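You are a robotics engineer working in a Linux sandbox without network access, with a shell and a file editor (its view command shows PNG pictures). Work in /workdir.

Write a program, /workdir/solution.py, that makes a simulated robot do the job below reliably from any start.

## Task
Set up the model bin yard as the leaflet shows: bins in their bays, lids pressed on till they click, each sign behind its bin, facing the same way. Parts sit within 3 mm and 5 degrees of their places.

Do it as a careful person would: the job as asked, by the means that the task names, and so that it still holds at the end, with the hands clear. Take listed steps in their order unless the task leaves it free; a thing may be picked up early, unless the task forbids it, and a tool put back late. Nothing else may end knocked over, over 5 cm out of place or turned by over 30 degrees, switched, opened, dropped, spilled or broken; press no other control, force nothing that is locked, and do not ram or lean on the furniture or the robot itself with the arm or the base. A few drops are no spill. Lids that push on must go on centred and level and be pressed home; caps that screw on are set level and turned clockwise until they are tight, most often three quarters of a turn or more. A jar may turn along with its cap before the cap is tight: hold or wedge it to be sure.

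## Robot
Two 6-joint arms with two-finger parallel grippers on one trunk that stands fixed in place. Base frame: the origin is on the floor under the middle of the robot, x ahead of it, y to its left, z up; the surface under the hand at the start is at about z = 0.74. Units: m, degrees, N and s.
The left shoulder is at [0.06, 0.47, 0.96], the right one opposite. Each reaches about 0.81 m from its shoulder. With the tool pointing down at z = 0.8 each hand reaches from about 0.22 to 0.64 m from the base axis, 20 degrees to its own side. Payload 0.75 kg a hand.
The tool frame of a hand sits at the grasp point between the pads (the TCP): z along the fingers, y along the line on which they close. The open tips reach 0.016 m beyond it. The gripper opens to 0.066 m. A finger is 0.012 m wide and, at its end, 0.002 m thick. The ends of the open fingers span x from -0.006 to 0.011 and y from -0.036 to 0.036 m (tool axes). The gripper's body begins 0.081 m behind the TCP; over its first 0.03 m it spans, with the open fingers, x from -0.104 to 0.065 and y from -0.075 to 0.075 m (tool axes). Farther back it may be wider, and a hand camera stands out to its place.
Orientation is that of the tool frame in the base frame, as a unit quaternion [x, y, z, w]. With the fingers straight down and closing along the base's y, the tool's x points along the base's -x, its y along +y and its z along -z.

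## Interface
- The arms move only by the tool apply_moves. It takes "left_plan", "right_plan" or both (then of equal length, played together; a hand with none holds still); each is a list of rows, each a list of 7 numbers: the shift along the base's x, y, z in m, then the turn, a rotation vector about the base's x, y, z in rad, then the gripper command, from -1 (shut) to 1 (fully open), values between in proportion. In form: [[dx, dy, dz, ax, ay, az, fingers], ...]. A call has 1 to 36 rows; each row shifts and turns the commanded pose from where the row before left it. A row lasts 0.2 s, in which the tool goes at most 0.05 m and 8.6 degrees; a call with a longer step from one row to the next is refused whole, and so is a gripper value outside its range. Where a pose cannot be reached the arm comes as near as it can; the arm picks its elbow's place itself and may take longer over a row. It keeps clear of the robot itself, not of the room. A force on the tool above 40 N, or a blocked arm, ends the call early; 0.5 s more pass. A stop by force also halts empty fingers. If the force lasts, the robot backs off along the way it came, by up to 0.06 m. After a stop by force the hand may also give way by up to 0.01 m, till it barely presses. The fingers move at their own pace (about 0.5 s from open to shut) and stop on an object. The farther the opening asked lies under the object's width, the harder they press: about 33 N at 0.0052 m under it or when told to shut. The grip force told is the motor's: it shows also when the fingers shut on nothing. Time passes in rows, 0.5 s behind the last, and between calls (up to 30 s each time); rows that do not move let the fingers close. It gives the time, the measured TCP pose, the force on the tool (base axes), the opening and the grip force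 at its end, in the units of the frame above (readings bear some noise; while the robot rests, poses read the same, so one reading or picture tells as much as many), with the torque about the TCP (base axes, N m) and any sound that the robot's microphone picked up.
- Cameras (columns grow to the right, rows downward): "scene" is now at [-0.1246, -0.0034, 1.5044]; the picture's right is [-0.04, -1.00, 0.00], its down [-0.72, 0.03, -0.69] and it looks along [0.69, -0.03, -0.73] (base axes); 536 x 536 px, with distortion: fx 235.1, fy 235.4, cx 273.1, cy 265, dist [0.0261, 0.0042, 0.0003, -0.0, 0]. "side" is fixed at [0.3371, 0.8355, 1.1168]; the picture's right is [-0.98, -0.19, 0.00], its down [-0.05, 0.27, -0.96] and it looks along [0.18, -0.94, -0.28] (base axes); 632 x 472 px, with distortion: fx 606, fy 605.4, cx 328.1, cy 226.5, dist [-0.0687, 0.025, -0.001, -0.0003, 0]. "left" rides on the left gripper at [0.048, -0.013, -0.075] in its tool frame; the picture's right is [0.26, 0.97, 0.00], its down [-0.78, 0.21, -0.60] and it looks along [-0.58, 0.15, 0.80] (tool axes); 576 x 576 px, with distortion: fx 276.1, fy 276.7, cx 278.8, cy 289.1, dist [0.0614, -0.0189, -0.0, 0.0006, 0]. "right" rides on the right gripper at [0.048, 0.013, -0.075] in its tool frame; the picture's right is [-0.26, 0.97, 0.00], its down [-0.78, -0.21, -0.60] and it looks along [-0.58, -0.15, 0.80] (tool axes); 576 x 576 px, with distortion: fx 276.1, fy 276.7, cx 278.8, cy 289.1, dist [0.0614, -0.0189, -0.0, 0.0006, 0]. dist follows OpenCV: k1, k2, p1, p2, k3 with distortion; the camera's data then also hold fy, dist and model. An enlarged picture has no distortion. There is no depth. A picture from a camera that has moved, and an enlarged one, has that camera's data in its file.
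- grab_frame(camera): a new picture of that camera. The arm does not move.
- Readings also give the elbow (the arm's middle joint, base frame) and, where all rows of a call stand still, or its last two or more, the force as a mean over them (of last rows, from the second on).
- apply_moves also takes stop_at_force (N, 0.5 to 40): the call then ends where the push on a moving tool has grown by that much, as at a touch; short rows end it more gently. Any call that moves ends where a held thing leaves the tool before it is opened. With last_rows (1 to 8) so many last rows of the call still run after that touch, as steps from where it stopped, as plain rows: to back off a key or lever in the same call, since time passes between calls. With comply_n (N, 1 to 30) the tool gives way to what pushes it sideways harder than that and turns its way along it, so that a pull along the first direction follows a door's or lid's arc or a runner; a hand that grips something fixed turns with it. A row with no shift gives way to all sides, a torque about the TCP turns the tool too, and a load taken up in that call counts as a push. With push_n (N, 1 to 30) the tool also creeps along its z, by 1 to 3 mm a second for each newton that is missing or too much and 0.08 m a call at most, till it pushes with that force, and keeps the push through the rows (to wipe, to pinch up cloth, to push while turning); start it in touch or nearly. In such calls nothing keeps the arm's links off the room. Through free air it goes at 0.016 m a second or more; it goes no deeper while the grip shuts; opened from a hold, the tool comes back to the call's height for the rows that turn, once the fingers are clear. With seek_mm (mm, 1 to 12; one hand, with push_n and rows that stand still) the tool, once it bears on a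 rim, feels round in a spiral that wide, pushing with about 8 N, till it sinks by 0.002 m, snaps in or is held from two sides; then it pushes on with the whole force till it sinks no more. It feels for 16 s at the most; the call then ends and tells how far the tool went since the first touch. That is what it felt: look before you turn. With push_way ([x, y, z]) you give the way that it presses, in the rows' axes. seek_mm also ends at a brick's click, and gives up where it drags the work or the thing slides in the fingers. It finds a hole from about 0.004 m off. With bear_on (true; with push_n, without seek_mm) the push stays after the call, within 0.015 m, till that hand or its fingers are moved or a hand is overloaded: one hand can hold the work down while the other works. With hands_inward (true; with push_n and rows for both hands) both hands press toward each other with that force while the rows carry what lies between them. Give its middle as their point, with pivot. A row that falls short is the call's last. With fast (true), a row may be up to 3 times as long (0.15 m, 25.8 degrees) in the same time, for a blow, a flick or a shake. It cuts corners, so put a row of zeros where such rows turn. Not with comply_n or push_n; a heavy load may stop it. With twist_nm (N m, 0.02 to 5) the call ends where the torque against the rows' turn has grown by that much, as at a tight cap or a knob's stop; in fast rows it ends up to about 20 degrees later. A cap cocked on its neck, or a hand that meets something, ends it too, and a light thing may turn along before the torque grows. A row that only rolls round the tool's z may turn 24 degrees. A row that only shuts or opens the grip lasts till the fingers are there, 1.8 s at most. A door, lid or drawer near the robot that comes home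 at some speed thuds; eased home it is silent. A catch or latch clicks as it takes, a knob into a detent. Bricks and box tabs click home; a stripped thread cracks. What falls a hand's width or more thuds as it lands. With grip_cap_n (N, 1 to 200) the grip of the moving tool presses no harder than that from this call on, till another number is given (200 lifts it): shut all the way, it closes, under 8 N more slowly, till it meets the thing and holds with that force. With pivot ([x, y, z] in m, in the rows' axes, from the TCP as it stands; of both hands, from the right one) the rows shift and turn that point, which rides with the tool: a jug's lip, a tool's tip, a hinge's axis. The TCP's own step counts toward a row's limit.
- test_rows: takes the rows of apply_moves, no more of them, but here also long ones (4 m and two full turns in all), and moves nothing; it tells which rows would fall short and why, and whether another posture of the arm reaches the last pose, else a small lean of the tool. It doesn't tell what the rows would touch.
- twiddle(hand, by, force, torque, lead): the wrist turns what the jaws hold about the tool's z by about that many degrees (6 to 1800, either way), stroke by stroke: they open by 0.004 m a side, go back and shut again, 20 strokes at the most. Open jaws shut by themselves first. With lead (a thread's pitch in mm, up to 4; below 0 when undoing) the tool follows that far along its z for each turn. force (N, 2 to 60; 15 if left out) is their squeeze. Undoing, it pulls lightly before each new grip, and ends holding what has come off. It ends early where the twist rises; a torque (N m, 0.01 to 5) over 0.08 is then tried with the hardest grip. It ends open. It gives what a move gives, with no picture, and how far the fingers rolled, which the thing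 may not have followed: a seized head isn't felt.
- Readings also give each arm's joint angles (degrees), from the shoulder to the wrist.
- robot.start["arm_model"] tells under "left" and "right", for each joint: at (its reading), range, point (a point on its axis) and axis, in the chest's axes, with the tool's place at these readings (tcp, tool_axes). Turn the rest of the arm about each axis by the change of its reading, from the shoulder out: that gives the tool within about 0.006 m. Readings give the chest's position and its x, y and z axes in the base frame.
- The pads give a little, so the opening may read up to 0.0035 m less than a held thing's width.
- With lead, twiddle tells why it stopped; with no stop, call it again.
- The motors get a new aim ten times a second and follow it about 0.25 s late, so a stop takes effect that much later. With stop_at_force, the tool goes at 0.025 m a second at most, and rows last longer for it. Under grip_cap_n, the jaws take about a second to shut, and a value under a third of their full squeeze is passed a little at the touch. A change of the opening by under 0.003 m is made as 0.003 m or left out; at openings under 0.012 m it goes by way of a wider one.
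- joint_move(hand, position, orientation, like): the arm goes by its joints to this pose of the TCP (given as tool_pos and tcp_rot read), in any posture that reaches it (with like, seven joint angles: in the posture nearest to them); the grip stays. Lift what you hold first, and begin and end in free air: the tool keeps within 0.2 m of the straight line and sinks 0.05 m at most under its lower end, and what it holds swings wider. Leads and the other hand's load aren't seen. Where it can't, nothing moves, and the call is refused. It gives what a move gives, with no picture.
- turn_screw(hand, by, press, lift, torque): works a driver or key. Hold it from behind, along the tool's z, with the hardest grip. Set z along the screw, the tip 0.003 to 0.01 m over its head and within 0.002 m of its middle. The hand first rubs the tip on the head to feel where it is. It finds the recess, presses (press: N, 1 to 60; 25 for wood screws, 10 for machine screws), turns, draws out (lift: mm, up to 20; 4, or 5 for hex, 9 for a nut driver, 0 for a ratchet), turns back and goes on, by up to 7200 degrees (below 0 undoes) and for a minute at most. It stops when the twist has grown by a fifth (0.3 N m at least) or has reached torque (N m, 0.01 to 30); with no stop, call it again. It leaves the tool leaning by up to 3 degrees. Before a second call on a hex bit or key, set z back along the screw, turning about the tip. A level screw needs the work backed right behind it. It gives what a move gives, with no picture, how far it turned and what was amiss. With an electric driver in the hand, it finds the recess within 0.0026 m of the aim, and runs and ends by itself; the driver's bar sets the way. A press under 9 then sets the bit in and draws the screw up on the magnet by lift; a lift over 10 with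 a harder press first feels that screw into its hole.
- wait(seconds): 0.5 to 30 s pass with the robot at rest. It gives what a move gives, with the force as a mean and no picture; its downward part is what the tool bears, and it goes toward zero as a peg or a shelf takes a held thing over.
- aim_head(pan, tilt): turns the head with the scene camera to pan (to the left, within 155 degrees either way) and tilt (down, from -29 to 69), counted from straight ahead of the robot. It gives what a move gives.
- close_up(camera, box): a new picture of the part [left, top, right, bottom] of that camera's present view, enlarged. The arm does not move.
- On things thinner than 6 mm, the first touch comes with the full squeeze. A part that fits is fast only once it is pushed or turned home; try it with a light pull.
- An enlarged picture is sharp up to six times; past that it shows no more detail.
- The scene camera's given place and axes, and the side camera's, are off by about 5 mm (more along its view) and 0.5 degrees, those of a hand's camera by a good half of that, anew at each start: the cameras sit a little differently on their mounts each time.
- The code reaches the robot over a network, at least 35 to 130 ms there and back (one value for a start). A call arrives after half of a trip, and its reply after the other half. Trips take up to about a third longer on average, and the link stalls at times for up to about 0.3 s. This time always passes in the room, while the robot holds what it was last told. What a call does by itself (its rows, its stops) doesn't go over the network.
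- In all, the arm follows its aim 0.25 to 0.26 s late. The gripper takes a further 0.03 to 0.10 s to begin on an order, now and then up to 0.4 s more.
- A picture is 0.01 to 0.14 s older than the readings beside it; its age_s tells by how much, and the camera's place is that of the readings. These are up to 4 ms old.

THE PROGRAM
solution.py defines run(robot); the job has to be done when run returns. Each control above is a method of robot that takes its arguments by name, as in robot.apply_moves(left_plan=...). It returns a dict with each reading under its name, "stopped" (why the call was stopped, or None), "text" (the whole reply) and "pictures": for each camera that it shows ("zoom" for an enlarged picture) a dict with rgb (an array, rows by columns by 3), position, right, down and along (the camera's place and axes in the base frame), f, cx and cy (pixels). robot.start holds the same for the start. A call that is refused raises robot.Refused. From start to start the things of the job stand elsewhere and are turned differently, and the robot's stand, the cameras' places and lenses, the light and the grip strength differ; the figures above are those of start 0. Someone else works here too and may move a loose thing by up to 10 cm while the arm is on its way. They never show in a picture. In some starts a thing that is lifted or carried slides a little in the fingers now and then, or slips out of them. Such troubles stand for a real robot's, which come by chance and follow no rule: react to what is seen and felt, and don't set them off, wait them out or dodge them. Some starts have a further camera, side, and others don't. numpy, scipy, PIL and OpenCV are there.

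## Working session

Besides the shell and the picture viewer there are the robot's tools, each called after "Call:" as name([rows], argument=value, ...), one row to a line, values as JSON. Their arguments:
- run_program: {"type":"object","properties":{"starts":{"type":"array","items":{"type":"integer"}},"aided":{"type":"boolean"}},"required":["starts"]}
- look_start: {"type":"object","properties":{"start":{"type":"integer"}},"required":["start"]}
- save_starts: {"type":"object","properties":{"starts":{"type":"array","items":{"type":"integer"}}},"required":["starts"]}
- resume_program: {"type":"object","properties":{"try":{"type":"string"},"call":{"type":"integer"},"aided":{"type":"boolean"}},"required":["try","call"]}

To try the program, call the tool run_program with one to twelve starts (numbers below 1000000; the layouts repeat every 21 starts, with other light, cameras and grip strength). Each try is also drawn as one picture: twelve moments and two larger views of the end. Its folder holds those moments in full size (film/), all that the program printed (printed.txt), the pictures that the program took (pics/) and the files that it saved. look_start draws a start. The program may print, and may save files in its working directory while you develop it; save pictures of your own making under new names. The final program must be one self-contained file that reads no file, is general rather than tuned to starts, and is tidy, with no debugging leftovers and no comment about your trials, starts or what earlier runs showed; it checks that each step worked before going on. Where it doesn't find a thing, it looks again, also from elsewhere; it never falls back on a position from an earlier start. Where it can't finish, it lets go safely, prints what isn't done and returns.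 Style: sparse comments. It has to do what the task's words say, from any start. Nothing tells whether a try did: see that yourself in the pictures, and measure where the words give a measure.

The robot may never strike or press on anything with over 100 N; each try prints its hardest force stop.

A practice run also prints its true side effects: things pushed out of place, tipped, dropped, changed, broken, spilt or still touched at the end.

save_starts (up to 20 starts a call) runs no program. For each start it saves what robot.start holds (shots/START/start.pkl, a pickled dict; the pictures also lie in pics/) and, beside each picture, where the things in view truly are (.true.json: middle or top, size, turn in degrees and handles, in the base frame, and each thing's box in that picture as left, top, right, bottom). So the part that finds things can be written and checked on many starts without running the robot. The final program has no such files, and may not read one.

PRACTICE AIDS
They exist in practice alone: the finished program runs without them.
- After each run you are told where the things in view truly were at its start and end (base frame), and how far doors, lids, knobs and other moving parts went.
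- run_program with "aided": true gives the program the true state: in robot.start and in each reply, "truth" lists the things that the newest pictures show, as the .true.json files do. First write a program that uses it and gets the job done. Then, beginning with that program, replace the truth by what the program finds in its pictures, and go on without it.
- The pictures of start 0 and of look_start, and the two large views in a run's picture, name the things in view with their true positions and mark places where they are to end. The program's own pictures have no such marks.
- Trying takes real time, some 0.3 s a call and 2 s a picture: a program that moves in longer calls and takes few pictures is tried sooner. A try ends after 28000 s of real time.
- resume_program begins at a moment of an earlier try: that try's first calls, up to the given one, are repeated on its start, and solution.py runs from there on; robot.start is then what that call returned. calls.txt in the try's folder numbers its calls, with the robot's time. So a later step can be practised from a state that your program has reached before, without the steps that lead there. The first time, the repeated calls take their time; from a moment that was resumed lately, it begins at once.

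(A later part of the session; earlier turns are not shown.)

View /tmp/m2.png

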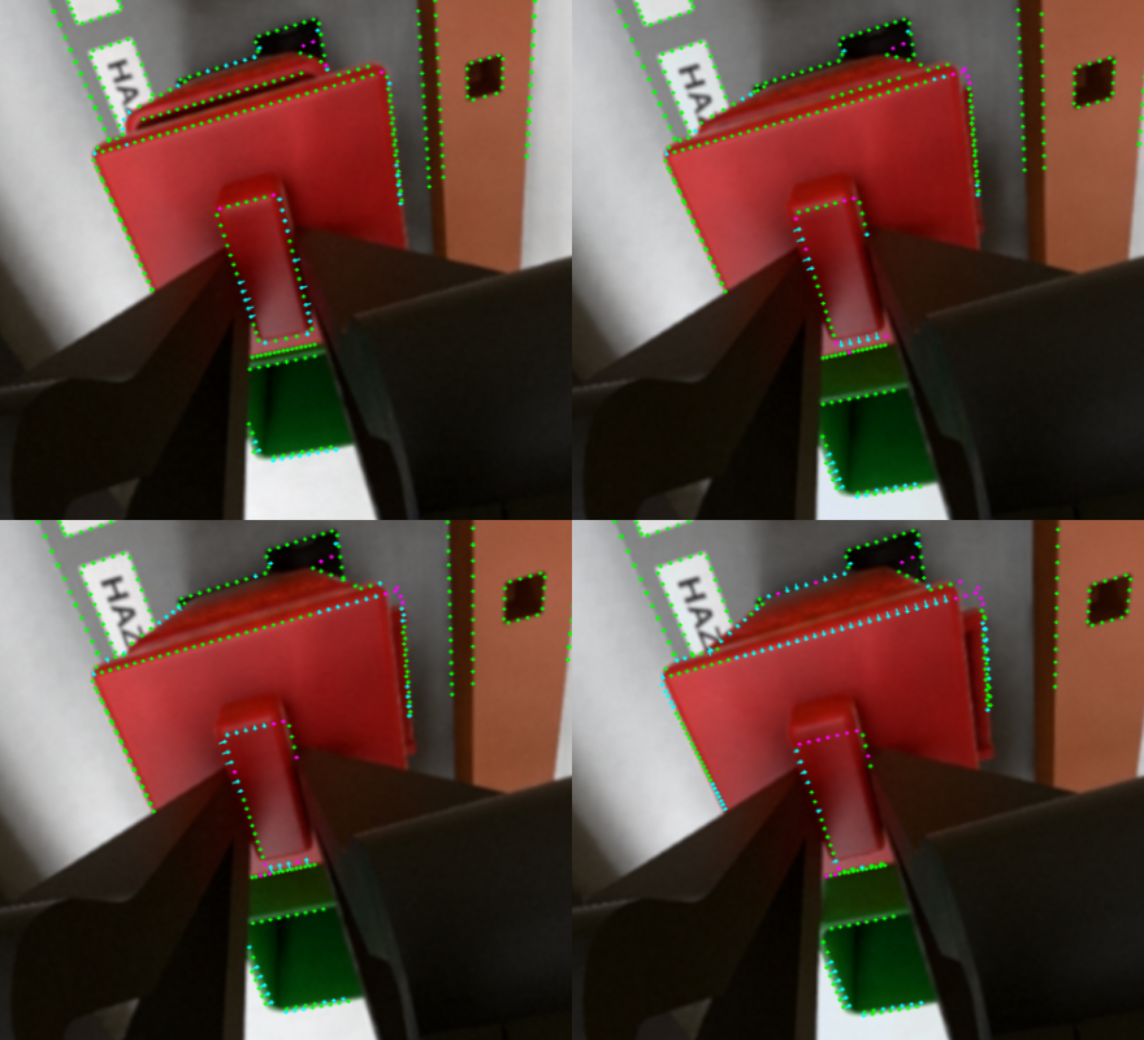

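```bash
cd /workdir && wc -l src/*.py && cat src/i_job.py
```

```text
   98 src/a_geom.py
  269 src/b_vision.py
   96 src/c_fit.py
  146 src/d_parts.py
  190 src/e_arm.py
  132 src/f_find.py
  243 src/g_sight.py
  257 src/h_plan.py
  397 src/i_job.py
 1828 total


# ---------------------------------------------------------------- the job

# where the base has to stand for an arm to work on it
STATIONS = {'left': flat(0.325, 0.15, TABLE, -90 * DEG), 'right': flat(0.325, -0.15, TABLE, -90 * DEG)}


class Job:
    def __init__(self, robot):
        self.robot = robot
        self.arms = [Arm(robot, side) for side in STATIONS]
        self.sight = Sight(robot, self.arms)
        self.base, self.parts = self.sight.base, self.sight.parts
        self.known = []

    def fly(self, arm, goal):
        if not arm.follow(pick_flight(arm, goal, self.sight.points(arm.held))):
            raise Trouble(f'the {arm.side} arm was stopped on its way')

    def park(self, *arms):
        for arm in arms:
            rest = shifted(arm.rest, -0.13 * UP) if arm.held else arm.rest
            if norm(gap(arm.tool, rest)[:3]) > 0.03:
                self.fly(arm, rest)

    def use(self, arm):
        self.park(*(other for other in self.arms if other is not arm))

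    def by_distance(self, point):
        return sorted(self.arms, key=lambda arm: norm(arm.shoulder - point))

    def lookouts(self, arm, target, height=0.93):
        return viewpoints(arm, target, height + (0.1 if arm.held else 0))

    # looking about

    def study_base(self, looks, arm=None):
        """Looks at the base from several sides."""
        if arm is None or not self.lookouts(arm, self.base.centre()):
            arm = self.by_distance(self.base.centre())[0]
        self.use(arm)
        good = 0
        for T in self.lookouts(arm, self.base.centre()):
            self.fly(arm, T)
            good += self.sight.see_base(arm, self.sight.look(arm), 25 if good else 50) is not None
            if good == looks:
                break
        if not good:
            raise Trouble('the base is not where it was')
        if good > 1 and arm not in self.known:
            self.known.append(arm)

    def search(self, thing):
        """Looks over the table with the hands' cameras, first where the thing was last."""
        targets = [np.array([x, y, TABLE]) for y in (0.45, 0.15, -0.15, -0.45) for x in (0.35, 0.6)]
        if thing.last_seen is not None:
            targets = sorted([thing.last_seen, *targets], key=lambda target: norm(target - thing.last_seen))
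        for target in targets:
            arm = self.by_distance(target)[0]
            self.use(arm)
            for T in self.lookouts(arm, target, 0.98)[:2]:
                self.fly(arm, T)
                view, hands = self.sight.look(arm), fingers_at(arm.tool, arm.width)
                if self.sight.find_base(view, hands) if thing is self.base else self.sight.find_part(view, thing, hands) > 0.5:
                    return
        raise Trouble(f'the {thing.name} is not to be seen')

    def survey(self):
        self.park(*self.arms)
        if not self.sight.find_base(self.sight.overview()):
            self.search(self.base)
        self.study_base(1 if self.known else 3)
        self.sight.mend_scene_camera()
        self.sight.find_parts()
        self.sight.map_floor()

    # gripping

    def seize(self, arm, thing, grasp):
        arm.grip(0, grip_cap_n=100)
        trace('grip', thing.name, arm.width, (gap(arm.tool, thing.T @ grasp.T) / UNITS).round(1))
        if abs(arm.width - grasp.width) > 4.5 * MM:
            self.let_go(arm, grasp.opening)
            raise Trouble(f'the fingers missed the {thing.name}')
        arm.held, arm.held_width = thing, min(arm.width, grasp.width)
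        arm.in_hand, arm.held_over = inv(arm.tool) @ thing.T, False

    def let_go(self, arm, opening):
        arm.release(opening)
        arm.travel([backed(arm.tool, 0.05)])

    def approach(self, arm, thing, grasp):
        """Brings the open hand close before the thing; False if it lies otherwise than the grasp was planned for."""
        sight, planned = self.sight, thing.T
        if abs(arm.width - grasp.opening) > 2 * MM:
            arm.grip(grasp.opening)
        self.fly(arm, backed(planned @ grasp.T, 0.05))
        for number in range(5):
            before, view = thing.T, sight.look(arm)
            if thing is self.base:
                sight.need_base(arm, view)
            elif not sight.see_loose(arm, view, thing, 0 if number else 40):
                thing.not_at.append(thing.T)
                thing.lose()
                raise Trouble(f'the {thing.name} is not where it was')
            elif not number:
                sight.see_neighbours(arm, view, thing)
            change, close = gap(planned, thing.T), backed(thing.T @ grasp.T, 0.035)
            if norm(change[:3]) > 0.018 or norm(change[3:]) > 10 * DEG or arm.margin(thing.T @ grasp.T) < 0:
                return False
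            aside = at(inv(close), arm.tool[:3, 3])[:2]
            if number and norm(gap(before, thing.T)[:3]) < 4 * MM and norm(aside) < 4.5 * MM:
                return True
            arm.settle(close, 4 * MM, 2) if number else arm.travel([close])
        return False

    def clasp(self, arm, thing, grasp):
        arm.travel([thing.T @ grasp.T], 0.012)
        arm.settle(thing.T @ grasp.T, 1.5 * MM, 2)
        self.seize(arm, thing, grasp)

    # moving the base

    def bring_base(self, station):
        """Slides the base over the table to the station."""
        sight, base = self.sight, self.base
        riders = [part for part in self.parts if part.home]
        loose = [part for part in self.parts if not part.home]
        for _ in range(9):
            off = gap(base.T, station)
            trace('base off', off / UNITS)
            if norm(off[:2]) < 0.025 and abs(off[5]) < 8 * DEG:
                return
            route = slide_route(sight.space, base.T, station, max(0.6, at(base.T, base.shape.V)[:, 0].max() + 0.015))
            carried = at(inv(base.T), sight.points(base, *loose))
            arm, grasp, count = pick_slide(self.arms, route, carried, sight.points(base, *riders))
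            trace('slide', arm.side, at(grasp.T, FINGERTIP) / MM, grasp.T[:3, 2], count, len(route))
            self.use(arm)
            if arm not in self.known:
                self.study_base(3, arm)
            if self.approach(arm, base, grasp):
                self.clasp(arm, base, grasp)
                self.drag(arm, grasp, route[:count])
                self.study_base(1, arm)
        raise Trouble('the base does not come within reach')

    def drag(self, arm, grasp, route):
        sight, base = self.sight, self.base
        tip, lift = at(grasp.T, FINGERTIP), grasp.lift
        arm.brace()

        def hold(T, lag, lift):
            # with part of its weight taken off the table, the base follows the hand
            tool = T @ about(tip, np.r_[0, 0, 0, UP * lag]) @ grasp.T
            return shifted(tool, UP * lift * norm((tool[:3, 3] - arm.shoulder)[:2]) ** 2)

        try:
            arm.bear([hold(base.T, 0, lift)], 0.005)
            for stretch in np.array_split(route[1:], (len(route) + 3) // 5) + [route[-1:]]:
                off = gap(base.T @ grasp.T, arm.tool)
                lift -= 4 * max(0, off[2] - 3 * MM)
                goals = [hold(T, off[5], lift) for T in stretch]
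                if min(map(arm.margin, goals)) < -DEG or abs(off[5]) > 18 * DEG:
                    break
                free = arm.bear(goals, 0.011)
                if not sight.track_base(arm) or not free:
                    break
            arm.bear([hold(base.T, gap(base.T @ grasp.T, arm.tool)[5] / 2, 0)], 0.005)
        except Trouble as trouble:
            print(trouble)
            trace('TROUBLE', trouble)
        self.let_go(arm, grasp.opening)
        sight.forget_base()

    # placing a part

    def take(self, arm, part, grasp):
        self.clasp(arm, part, grasp)
        arm.in_hand[1, 3] -= at(inv(arm.tool), part.centre())[1]
        part.taken_from, part.not_at = arm.tool @ arm.in_hand, []
        arm.travel([shifted(arm.tool, UP * 0.033)], 0.011)
        self.sight.see_held(arm, self.sight.look(arm), spread(2, 2, 4, 3))

    def aim(self, arm, prior):
        """Looks at the base and at the held part; gives the base's pose as seen."""
        view = self.sight.look(arm)
        base = self.sight.need_base(arm, view)
        self.sight.see_held(arm, view, prior)
        return base

    def line_up(self, arm, part, base):
        """Brings the held part just over its place, and gives that place."""
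        goal = part.place(base)
        for _ in range(4):
            above = shifted(goal @ ENTRIES[part.kind], UP * (DEPTHS[part.kind] + 0.007))
            if arm.margin(above @ inv(arm.in_hand)) < 0:
                raise Trouble(f'the place of the {part.name} is out of reach')
            arm.settle(above @ inv(arm.in_hand), 1.5 * MM, 2)
            goal = part.place(self.aim(arm, spread(1, 1, 1, 1)))
            off = gap(goal @ ENTRIES[part.kind], part.T)
            trace('above', (off / UNITS).round(1))
            if norm(off[:2]) < 3.5 * MM and norm(off[3:]) < 1.8 * DEG:
                break
        return goal

    def lower(self, arm, goal, depth, entry, feel):
        """Lowers the held part into an opening of that depth; False if it stays up on the rim."""
        def off(T):
            return gap(T, arm.tool @ arm.in_hand)

        for height in np.array([6, 4.5, 4, 3.5, 5, 3.5]) * MM:
            if norm(off(entry)[:2]) < 0.7 * MM and off(entry)[2] < depth + 8 * MM:
                break
            arm.nudge(shifted(entry, UP * (depth + height)) @ inv(arm.in_hand))
            trace('hover', (off(entry) / UNITS).round(1))
        rim = depth - min(2.7 * MM, depth / 4)
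        for _ in range(2):
            if off(goal)[2] > rim:
                arm.nudge(shifted(arm.tool, UP * (depth - 4.5 * MM - off(goal)[2])))
                trace('enter', (off(entry) / UNITS).round(1), arm.force)
        if off(goal)[2] > rim and feel:
            arm.push(7, seek_mm=5)
            trace('sought', (off(entry) / UNITS).round(1), arm.force)
        if off(goal)[2] > rim:
            return False
        for _ in range(1 if arm.held.kind == 'lid' else 4):
            if off(goal)[2] > 1.5 * MM and arm.force[2] < 12:
                arm.nudge(shifted(goal, UP * max(0, off(goal)[2] - 9 * MM)) @ inv(arm.in_hand))
                trace('down', (off(goal) / UNITS).round(1), arm.force)
        return True

    def press(self, arm, lid, base):
        """Presses the lid, if it lies centred and level, till it clicks."""
        off = gap(lid.place(base), lid.T)
        for newtons in (18, 24, 30) if norm(off[:2]) < 2.5 * MM and norm(off[3:]) < 5 * DEG else ():
            if 'snap' not in arm.heard:
                arm.push(newtons)
                trace('pressed', newtons, arm.heard, (gap(lid.place(self.base.T), arm.tool @ arm.in_hand) / UNITS).round(1), arm.force)
        lid.clicked |= 'snap' in arm.heard
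        return lid.clicked

    def put(self, arm, part, goal):
        """Takes the held part to its place, seats it, lets go and looks whether it sits right."""
        depth = DEPTHS[part.kind]
        self.fly(arm, shifted(goal, UP * (depth + 0.022)) @ inv(arm.in_hand))
        for number in range(8):
            goal = self.line_up(arm, part, self.aim(arm, spread(2, 2, 3, 2)))
            arm.heard = ''
            if self.lower(arm, goal, depth, goal @ ENTRIES[part.kind], number in (3, 6)):
                base = self.aim(arm, spread(1.5, 1.5, 2, 1))
                trace('seen', (gap(part.place(base), part.T) / UNITS).round(1))
                if self.press(arm, part, base) if part.kind == 'lid' else part.seated(base, 3 * DEG):
                    break
            arm.travel([shifted(arm.tool, UP * (depth + 0.012 - gap(goal, arm.tool @ arm.in_hand)[2]))], 0.008)
        else:
            raise Trouble(f'the {part.name} does not go in')
        part.T = arm.tool @ arm.in_hand
        self.let_go(arm, arm.held_width + 0.012)
        self.judge(arm, part)
        trace('PLACED', part.name, part.home, (gap(part.place(self.base.T), part.T) / UNITS).round(1))

    def judge(self, arm, part):
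        """Looks whether the part is done."""
        view = self.sight.look(arm)
        in_view = inv(arm.tool) @ part.T
        base = self.sight.need_base(arm, view)
        if not self.sight.see(arm, view, part, spread(2, 2, 2, 2), poses=[part.place(base), arm.tool @ in_view], sure=0.9):
            part.lose()
            raise Trouble(f'the {part.name} is not seen in its place')
        part.home = part.seated(base) and (part.clicked or part.kind != 'lid')
        trace('judged', (gap(part.place(base), part.T) / UNITS).round(1))
        if part.home:
            part.T = part.place(self.base.T)

    def leave(self, arm, goal):
        """Sets the held part down on the table, or a sign back into its holder."""
        part = arm.held
        depth = DEPTHS['sign'] if part.kind == 'sign' and lean_of(goal) < 20 * DEG else 0
        self.fly(arm, shifted(goal, UP * (depth + 0.02)) @ inv(arm.in_hand))
        for number in range(3):
            self.sight.see(arm, self.sight.look(arm), part, spread(2, 2, 3, 2))
            arm.settle(shifted(goal, UP * (depth + 0.007)) @ inv(arm.in_hand))
            if not depth or self.lower(arm, goal, depth, goal, number > 0):
                break
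        arm.settle(shifted(goal, -UP * MM) @ inv(arm.in_hand), 1.5 * MM, 2)
        part.T = arm.tool @ arm.in_hand
        self.let_go(arm, min(OPEN, arm.held_width + 0.016))
        trace('LEFT', part.name, miss(part))

    # the order of work

    def worker(self, todo):
        """The arm to go on with; the base is brought to it."""
        def effort(arm):
            off = gap(self.base.T, STATIONS[arm.side])
            ready = norm(off[:2]) < 0.035 and abs(off[5]) < 12 * DEG
            return min(norm(part.centre() - arm.shoulder) for part in todo) - 0.14 * ready, ready

        arm = min(self.arms, key=effort)
        if not effort(arm)[1]:
            self.bring_base(STATIONS[arm.side])
            self.study_base(3, arm)
        return arm

    def step(self, todo):
        """Takes one of the parts a step nearer to its place."""
        sight, arm = self.sight, self.worker(todo)
        ways = [(*pick_grasp(arm, part, part.T, part.places(self.base.T), sight.points(part)), part) for part in todo]
        _, grasp, goal, part = top(ways)
        direct = grasp is not None
        if not direct:
            part = min(todo, key=lambda each: len(each.failed_holds))
            points = sight.points(part)
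            arm, grasp, goal = pick_stopover(arm, self.by_distance(part.centre()), part, part.places(self.base.T),
                                             free_spots(arm, sight.space, points), points)
        trace('TAKE', part.name, direct, top(ways)[0], grasp.T[:3, 2], grasp.width)
        self.use(arm)
        if arm not in self.known:
            self.study_base(3, arm)
        try:
            if self.approach(arm, part, grasp):
                if norm(gap(part.T, part.place(self.base.T))[:3]) < 0.01:
                    self.judge(arm, part)
                if not part.home:
                    self.take(arm, part, grasp)
                    self.put(arm, part, goal) if direct else self.leave(arm, goal)
        except Trouble:
            part.failed_holds.append(grasp.T)
            raise

    def missing(self):
        """The parts of the first step that isn't done."""
        left = [part for part in self.parts if not part.home]
        return [part for part in left if part.kind == left[0].kind]

    def deliver(self, arm):
        """Deals with a part that is still in the hand after a mishap."""
        part = arm.held
        goal = part.place(self.base.T)
        if part in self.missing() and not arm.held_over and reach_for(arm, goal @ inv(arm.in_hand), 0.045) > 2:
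            arm.held_over = True
            self.use(arm)
            self.put(arm, part, goal)
        else:
            self.leave(arm, part.taken_from)

    def build(self):
        for arm in self.arms:
            if arm.held:
                self.deliver(arm)
        for _ in range(40):
            todo = self.missing()
            if not todo:
                return
            seen = [part for part in todo if part.T is not None]
            self.step(seen) if seen else self.search(todo[0])

    def withdraw(self):
        """Gets the hands up and away from whatever they were at."""
        for arm in self.arms:
            if arm.tool[2, 3] < 0.95:
                if arm.held in (None, self.base):
                    arm.release(max(arm.width + 0.012, 0.03))
                arm.travel([arm.raised(arm.tool, arm.tool[2, 3] + 0.04)], 0.012)

    def finish(self):
        self.withdraw()
        for arm in self.arms:
            if arm.held:
                self.leave(arm, arm.held.taken_from)
        self.park(*self.arms)

    def attempt(self, *stages):
        """Runs the stages in turn; False if anything goes wrong in one of them."""
        try:
            for stage in stages:
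                stage()
        except Exception as trouble:
            print(trouble)
            trace('TROUBLE', trouble, '' if isinstance(trouble, Trouble) else 'CRASH ' + __import__('traceback').format_exc()[-900:])
            return False
        return True

    def work(self):
        for _ in range(14):
            if self.attempt(self.withdraw, self.survey):
                if not self.missing():
                    break
                self.attempt(self.build)
        any(self.attempt(self.finish) for _ in range(3))
        left = [part.name for part in self.parts if not part.home]
        print('Not done: ' + ', '.join(left) if left else 'The bin yard is set up.')


def run(robot):
    Job(robot).work()
```

```bash
cd /workdir && cat src/g_sight.py src/e_arm.py
```

```text
# ---------------------------------------------------------------- keeping track of things

STRAY = spread(0.35, 0.35, 0.1, 0.1)


class Sight:
    """Knows where things are, and learns the arms' errors from pictures of the base."""

    def __init__(self, robot, arms):
        self.robot, self.arms = robot, arms
        self.base = Thing('base', 'brown')
        self.parts = [Thing(kind, colour) for kind in ('bin', 'lid', 'sign') for colour in COLUMNS]
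        self.covariance = np.diag(np.square(np.r_[ERRORS, ERRORS, 0.01, 0.01, 2 * DEG]))
        self.scene_fix = np.eye(4)
        self.casts, self.mounts, self.read_mounts = {}, {}, {}
        self.scene = self.plan = self.space = None
        for arm in arms:
            self.mount_camera(arm, robot.start['pictures'][arm.side])

    def mount_camera(self, arm, picture):
        """Finds from the fingertips how the hand's camera sits."""
        view = View(picture)
        prior = spread(3, 3, 0.3, 0.3)
        fit = refine(view, fingers_at(arm.tool, arm.width), view.T[:3, 3], prior, reaches=(30, 22, 16, 10, 6, 3, 2))
        self.casts[arm.side] = view.cast
        self.read_mounts[arm.side] = inv(arm.tool) @ view.T
        self.mounts[arm.side] = inv(fit.D @ arm.tool) @ view.T

    def bodies(self, *without):
        return [thing.body() for thing in [self.base, *self.parts] if thing.T is not None and thing not in without]

    def points(self, *without):
        things = [thing for thing in [self.base, *self.parts] if thing.T is not None and thing not in without]
        return np.vstack([np.zeros((0, 3))] + [at(thing.T, thing.skin) for thing in things])

    def move_base(self, T):
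        T = flat(*T[:2, 3], TABLE, yaw_of(T))
        for part in self.parts:
            if part.home:
                part.T = T @ inv(self.base.T) @ part.T
        self.base.T = T

    def forget_base(self):
        self.covariance[-3:, -3:] += np.diag(np.square([0.015, 0.015, 4 * DEG]))

    def zoom(self, camera, wide, point, radius):
        (u, v), depth = wide.project(point)
        half = float(np.clip(wide.f[0] * radius / max(depth, 0.02), wide.size[0] / 12, wide.size[0] / 3))
        u, v = np.clip([u, v], half, wide.size - half)
        box = [float(u - half), float(v - half), float(u + half), float(v + half)]
        view = View(self.robot.close_up(camera=camera, box=box)['pictures']['zoom'], wide.cast)
        view.T = wide.T
        return view

    def overview(self):
        wide = View(self.robot.grab_frame(camera='scene')['pictures']['scene'])
        self.scene = wide.T, [wide] + [self.zoom('scene', wide, (0.52, y, TABLE), 0.28) for y in (0.38, -0.38, 0)]
        return self.lay_out()

    def lay_out(self):
        T, views = self.scene
        for view in views:
            view.T = self.scene_fix @ T
        self.plan = None
        self.plan = plan_view(views[0], views[1:])
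        return self.plan

    def find_base(self, view, hands=()):
        base = self.base
        others = self.bodies(base) + list(hands)
        best = find(view, base, [] if base.T is None else [base.T], others)
        if best[0] < 0.8:
            best = top([best, find(view, base, guesses(view, base, [pose((0, 0, TABLE))], others, 6), others)])
        trace('find base', round(best[0], 2))
        if best[0] > 0.5:
            self.move_base(best[1])
            self.forget_base()
        return best[0] > 0.5

    def find_part(self, view, part, hands=(), fallen=True):
        """Searches the view for the part: in its place, standing about, or fallen over."""
        others = self.bodies(part) + list(hands)
        best = find(view, part, part.places(self.base.T)[:1] + ([] if part.T is None else [part.T]), others)
        for rests, odds in ((part.rests[:1], 1), (part.rests[1:], fallen * (0.75 if part.taken_from is None else 0.95))):
            if best[0] < 0.75 * odds:
                score, T = find(view, part, guesses(view, part, [shifted(T, UP * BOARD) for T in rests], others, 10), others)
                best = top([best, (odds * score, T)])
        part.T = best[1] if best[0] > 0.5 else None
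        trace('survey', part.name, round(best[0], 2), miss(part))
        return best[0]

    def find_parts(self):
        """Checks the parts against the latest plan view, and searches for those that have moved."""
        held = [arm.held for arm in self.arms]
        for part in self.parts:
            if part.T is not None and part not in held:
                like = likeness(self.plan, part, part.T, self.bodies(part))
                trace('check', part.name, round(like, 2))
                if not part.home and like < 0.7:
                    like, T = find(self.plan, part, [part.T], self.bodies(part))
                    part.T = T if like > 0.65 else part.T
                    trace('refit', round(like, 2), miss(part))
                if like < (0.35 if part.home else 0.65):
                    part.lose()
        scores = {part: self.find_part(self.plan, part, fallen=False) for part in self.parts if part.T is None}
        # what was partly hidden shows better once the things before it are known
        for part in scores:
            if scores[part] < 0.7:
                self.find_part(self.plan, part)

    def map_floor(self):
        self.space = floor_space(self.plan, self.bodies(*(part for part in self.parts if not part.home)))

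    def mend_scene_camera(self):
        """Corrects the scene camera's place so that the latest plan view shows the base where the hands saw it."""
        fit = locate(self.plan, [self.base.body()], self.plan.T[:3, 3], spread(5, 6, 0.5, 0.5), self.bodies(self.base), 24, 1)
        trace('mend', fit.share, fit.count, fit.step / UNITS)
        if fit.good():
            self.scene_fix = inv(fit.D) @ self.scene_fix
            self.lay_out()

    def look(self, arm):
        view = View(self.robot.grab_frame(camera=arm.side)['pictures'][arm.side], self.casts[arm.side])
        self.casts[arm.side] = view.cast
        q = arm.solve(view.T @ inv(self.read_mounts[arm.side]))
        arm.slack, arm.ahead, arm.q = arm.slack + arm.q - q, arm.ahead + arm.q - q, q
        self.attach(arm, view)
        return view

    def attach(self, arm, view):
        view.T = arm.tool @ self.mounts[arm.side]
        if arm.held and arm.held is not self.base:
            arm.held.T = arm.tool @ arm.in_hand

    def see_base(self, arm, view, reach=0):
        """The base's pose as the hand's picture shows it; improves the knowledge of the arm's errors."""
        base, centre = self.base, arm.tool[:3, 3]
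        first = self.arms.index(arm) * len(ERRORS)
        G = np.zeros((6, len(self.covariance)))
        G[:, first:first + len(ERRORS)] = -arm.error_slopes()
        G[:2, -3:-1] = np.eye(2)
        G[:, -1] = np.r_[np.cross(UP, centre - base.T[:3, 3]), UP]
        kept = self.covariance.copy()
        kept[-3:, -3:] += np.diag(np.square([0.3 * MM, 0.3 * MM, 0.1 * DEG]))
        loose = kept.copy()
        loose[-3:, -3:] += np.diag(np.square([0.015, 0.015, 4 * DEG]))
        prior = G @ loose @ G.T + STRAY
        others = self.bodies(base) + fingers_at(arm.tool, arm.width)
        fit = locate(view, [base.body()], centre, prior, others, reach, 0.75)
        trace('  base', arm.side, round(fit.share, 2), fit.count, (fit.step / UNITS).round(1))
        if not fit.good(0.7, 25 if arm.held and not reach else 60):
            return None
        pull = (fit.information + np.linalg.inv(prior)) @ fit.step
        for P in (kept, loose):
            stiffness = np.linalg.inv(G @ P @ G.T + STRAY)
            after = np.linalg.inv(fit.information + stiffness)
            step = after @ pull
            if step @ stiffness @ step < 25:
                break
        gain = P @ G.T @ stiffness
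        change = gain @ step
        self.covariance = P - gain @ (np.linalg.inv(stiffness) - after) @ gain.T
        seen = inv(arm.tool) @ fit.D @ base.T
        for number, each in enumerate(self.arms):
            each.error = each.error + change[number * len(ERRORS):(number + 1) * len(ERRORS)]
        self.move_base(flat(*(base.T[:2, 3] + change[-3:-1]), TABLE, yaw_of(base.T) + change[-1]))
        self.attach(arm, view)
        trace('    ->', miss(base), (arm.error[:6] / DEG).round(1))
        return arm.tool @ seen

    def track_base(self, arm):
        """Finds the held base again, which turns between the fingers as it drags on the table."""
        view, tip = self.look(arm), at(arm.tool, FINGERTIP)
        best = (0, arm.tool @ arm.in_hand)
        for angle in (0, -6, 6, -12, 12, -18, 18, -24, 24):
            self.move_base(about(tip, np.r_[0, 0, 0, UP * angle * DEG]) @ arm.tool @ arm.in_hand)
            others = self.bodies(self.base) + fingers_at(arm.tool, arm.width)
            fit = refine(view, [self.base.body()], tip, spread(6, 2, 0.5, 5), others, reaches=(22, 14, 8, 5, 3, 2))
            if fit.good(0.6, 50) and fit.share > best[0]:
                best = fit.share, fit.D @ self.base.T
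            if best[0] > 0.85:
                break
        self.move_base(best[1])
        self.forget_base()
        trace('  track', round(best[0], 2), angle, miss(self.base), arm.width, arm.force, (gap(arm.tool @ arm.in_hand, self.base.T) / UNITS).round(1))
        arm.in_hand = inv(arm.tool) @ self.base.T
        return best[0] > 0

    def need_base(self, arm, view):
        for reach in (0, 50):
            if (seen := self.see_base(arm, view, reach)) is not None:
                return seen
        raise Trouble('the base is not where it was')

    def see(self, arm, view, part, prior, reach=0, poses=None, sure=0.75):
        """Fits a part to the hand's picture, from its pose as known or from each of the poses in turn."""
        others = self.bodies(part) + fingers_at(arm.tool, arm.width)
        found = []
        for T in poses or [part.T]:
            fit = locate(view, [part.body(T)], part.centre(T), prior, others, reach, 0.6)
            like = likeness(view, part, fit.D @ T, others)
            trace('  ', part.name, round(fit.share, 2), fit.count, round(like, 2), (fit.step / UNITS).round(1))
            found.append((fit.share * like * fit.good(0.42, 25), fit.D @ T))
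            if found[-1][0] > 0.5 and fit.share > sure:
                break
        quality, T = top(found)
        if quality < 0.3:
            return 0
        part.T = T
        trace('    ->', miss(part))
        if arm.held is part:
            arm.in_hand = inv(arm.tool) @ part.T
        return quality

    def see_loose(self, arm, view, part, reach):
        """Fits a part that lies about, which may be turned, tilted or farther off than thought."""
        before = part.T
        quality = self.see(arm, view, part, spread(6, 3, 0.7, 4), reach, part.twins(before), 0.92)
        if quality < 0.5:
            first = part.T
            if self.see(arm, view, part, spread(12, 8, 8, 10), 70, part.twins(before), 0.92) > 1.1 * quality:
                return True
            part.T = first
        return quality > 0

    def see_neighbours(self, arm, view, part):
        for other in self.parts:
            if other is not part and other.T is not None and not other.home and norm(other.centre() - part.centre()) < 0.15:
                before = other.T
                shown = view.inside(view.project(other.centre())[0], 30)
                if shown and self.see(arm, view, other, spread(6, 2, 0.5, 3), 40) < 0.5:
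                    other.T = before

    def see_held(self, arm, view, prior):
        """Fits the held part, which may have swung between the fingertips."""
        part, tool = arm.held, arm.tool
        tip = at(tool, FINGERTIP)
        poses = [about(tip, np.r_[0, 0, 0, tool[:3, 1] * angle * DEG]) @ part.T for angle in (0, -10, 10, -22, 22)]
        quality = self.see(arm, view, part, prior)
        if quality < 0.42 and not self.see(arm, view, part, spread(5, 5, 6, 4), 30, [part.T, *poses]) and not quality:
            raise Trouble(f'the {part.name} is not seen in the hand')


# ---------------------------------------------------------------- arms

UPPER, FOREARM, HAND = np.array([0.06, 0, 0.3]), 0.3, 0.1997
LIMITS = np.array([[-150, 150], [-100, 66], [36, 168], [-160, 160], [14, 120], [-165, 165]]) * DEG
# how far each joint's aim runs ahead before the joint follows
PLAY = np.array([0.16, 0.74, 0.37, 0.22, 0.24, 0.19]) * DEG
# likely size of an arm's errors: joint offsets, its stand's place and turn, its hand's place and turn
ERRORS = np.r_[np.array([1.2, 0.8, 0.8, 2.5, 2, 2.5]) * DEG, np.array([1.5, 1.5, 3]) * MM, np.array([0.4, 0.4, 0.1]) * DEG,
               np.ones(3) * MM, np.ones(3) * 0.4 * DEG]
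OPEN = 0.066


class Trouble(Exception):
    """A step did not work out."""


def tool_turn(heading, tilt=0.0, lean=0.0):
    """Fingers down and the camera looking along the heading; tilt swings the tips that way, lean to the side."""
    return rz(heading) @ rx(lean) @ ry(np.pi - tilt)


class Arm:
    """Poses are where the tool truly is, as far as the errors of the readings are known."""

    def __init__(self, robot, side):
        self.robot, self.side = robot, side
        self.shoulder = np.array([0.06, 0.47 if side == 'left' else -0.47, 0.9601])
        self.rest = pose((0.33, 1.06 * self.shoulder[1], 1.05), tool_turn(0))
        self.error = np.zeros(len(ERRORS))
        self.slack, self.ahead = np.zeros(6), np.zeros(6)
        self.fingers = 1.0
        self.held = self.in_hand = self.held_width = None
        self.held_over = False
        self.heard = ''
        self.note(robot.start)

    def note(self, reply):
        R = Rotation.from_quat(reply[self.side + '_tcp_rot']).as_matrix()
        self.q = self.solve(pose(reply[self.side + '_tool_pos'], R))
        self.width = reply[self.side + '_gripper_width']
        self.force = np.array(reply[self.side + '_ft_force'])

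    def forward(self, q):
        R = rz(q[0]) @ ry(q[1])
        elbow = self.shoulder + R @ UPPER
        R = R @ ry(q[2])
        wrist = elbow + FOREARM * R[:, 2]
        R = R @ rz(q[3]) @ ry(q[4]) @ rz(q[5])
        return pose(wrist + HAND * R[:, 2], R)

    def solve(self, T):
        x, y, z = T[:3, 3] - HAND * T[:3, 2] - self.shoulder
        a = norm(UPPER)
        bend = np.arccos(np.clip((x * x + y * y + z * z - a * a - FOREARM ** 2) / (2 * a * FOREARM), -1, 1))
        rise = np.arctan2(np.hypot(x, y), z) - np.arctan2(FOREARM * np.sin(bend), a + FOREARM * np.cos(bend))
        crank = np.arctan2(UPPER[0], UPPER[2])
        swing = np.arctan2(y, x)
        W = (rz(swing) @ ry(rise + bend)).T @ T[:3, :3]
        return np.array([swing, rise - crank, bend + crank, np.arctan2(W[1, 2], W[0, 2]),
                         np.arccos(np.clip(W[2, 2], -1, 1)), np.arctan2(W[2, 1], -W[2, 0])])

    def true(self, q, error=None):
        e = self.error if error is None else error
        return about(self.shoulder, e[6:12]) @ self.forward(q + e[:6]) @ about(np.zeros(3), e[12:])

    def joints(self, T):
        e = self.error
        return self.solve(inv(about(self.shoulder, e[6:12])) @ T @ inv(about(np.zeros(3), e[12:]))) - e[:6]

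    @property
    def tool(self):
        return self.true(self.q)

    def error_slopes(self):
        T = self.tool
        return np.array([gap(T, self.true(self.q, self.error + d)) for d in np.eye(len(ERRORS)) * 1e-4]).T / 1e-4

    def leeway(self, q):
        """How far the joints would be from their limits."""
        return np.minimum(q - LIMITS[:, 0], LIMITS[:, 1] - q).min()

    def margin(self, T):
        return self.leeway(self.joints(T))

    def send(self, postures, short=True, **options):
        """Moves the joints' aims as the postures differ from the present one; False if something stopped that."""
        before = self.q
        poses = [self.forward(q) for q in [before, *postures]]
        steps = []
        for A, B in zip(poses, poses[1:]):
            step = gap(A, B)
            n = int(max(norm(step[:3]) / 0.048, norm(step[3:]) / (8.3 * DEG))) + 1
            steps += [step / n] * n
        for first in range(0, len(steps), 36):
            rows = [[*map(float, step), self.fingers] for step in steps[first:first + 36]]
            reply = self.robot.apply_moves(**{self.side + '_plan': rows}, **options)
            self.note(reply)
            self.heard += str(reply.get('heard', ''))
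            odd = [l for l in reply['text'].split('\n') if not l.startswith(('t:', 'left', 'right', 'chest', 'head', 'truth', 'stops so'))]
            if odd:
                trace('   !', str(odd)[:400])
            if reply['stopped']:
                break
        if short:
            self.slack = np.clip(self.slack + postures[-1] - self.q, -PLAY - 0.08 * DEG, PLAY + 0.08 * DEG)
        else:
            for step in np.diff([before, *postures], axis=0):
                self.slack = np.clip(self.slack + step, -PLAY, PLAY)
        self.ahead = self.ahead + postures[-1] - self.q
        if reply['stopped']:
            self.slack, self.ahead = np.zeros(6), np.zeros(6)
        if self.held and (self.width < self.held_width - 6 * MM or 'left the tool' in str(reply['stopped'])):
            lost, self.held = self.held, None
            lost.T = self.tool @ self.in_hand if lost.kind != 'base' else lost.T
            raise Trouble(f'the {lost.name} slipped out')
        return not reply['stopped']

    def line(self, goals, stride=0.03, start=None):
        """Postures that take the tool on straight lines through the goals."""
        postures = []
        for A, B in zip([self.tool if start is None else start, *goals], goals):
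            step = gap(A, B)
            n = int(max(norm(step[:3]) / stride, norm(step[3:]) / (5 * DEG))) + 1
            postures += [self.joints(moved(A, t * step)) for t in np.arange(1, n + 1) / n]
        return postures

    def swing(self, goals):
        """Postures that take the joints evenly from one goal to the next."""
        postures = [self.q]
        for goal in goals:
            a, b = postures[-1], self.joints(goal)
            n = int(max(norm(gap(self.true(a), goal)[:3]) / 0.032, np.abs(b - a).max() / (7.5 * DEG))) + 1
            postures += list(np.linspace(a, b, n + 1)[1:])
        return postures[1:]

    def raised(self, T, height):
        """The pose lifted to at least that height, and drawn in as far as the reach demands."""
        lifted = shifted(T, UP * max(0, height - T[2, 3]))
        inward = (self.shoulder - T[:3, 3]) * [1, 1, 0]
        options = [shifted(lifted, share * inward) for share in np.arange(0, 0.3, 0.02)]
        return max(options, key=lambda each: min(self.margin(each), 2 * DEG))

    def follow(self, postures, **options):
        """Goes through the postures, with each joint's aim ahead by its play."""
        lead, aims = -self.slack, []
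        for q, step in zip(postures, np.diff([self.q, *postures], axis=0)):
            lead = np.clip(lead + self.slack + 4 * step, -PLAY, PLAY) - self.slack
            aims.append(q + lead)
        return self.send(aims, len(aims) < 3, **options)

    def travel(self, goals, stride=0.03, **options):
        postures = self.line(goals, stride)
        return self.follow(postures, **options) if len(postures) > 2 else self.nudge(goals[-1], **options)

    def brace(self):
        """Call while nothing bears on the tool, before the moves made with bear."""
        self.ahead = self.slack.copy()

    def bear(self, goals, stride):
        """Aims at the goals like a spring, however far something holds the tool back."""
        aim = self.q + self.ahead - self.slack
        return self.follow([q + self.slack - self.ahead for q in self.line(goals, stride, self.true(aim))])

    def nudge(self, goal, **options):
        """A short move that first takes up the play of the joints, so that they start together."""
        wanted = self.joints(goal) - self.q
        weight = np.tanh(wanted / (0.12 * DEG))
        taut = self.q + weight * PLAY - np.abs(weight) * self.slack
        return self.send([taut + share * wanted for share in (0, 0.3, 0.65, 1)], **options)

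    def settle(self, goal, within=1.5 * MM, tries=4):
        for _ in range(tries):
            off = gap(self.tool, goal)
            if norm(off[:3]) < within and norm(off[3:]) < 1.5 * DEG:
                return
            self.travel([goal])

    def push(self, newtons, **options):
        self.send([self.q] * 6, push_n=newtons, push_way=[0, 0, -1], **options)
        self.slack = np.zeros(6)

    def grip(self, width, **options):
        self.fingers = float(np.clip(2 * width / OPEN - 1, -1, 1))
        self.send([self.q], **options)

    def release(self, width=OPEN):
        self.held = None
        self.grip(width)
```

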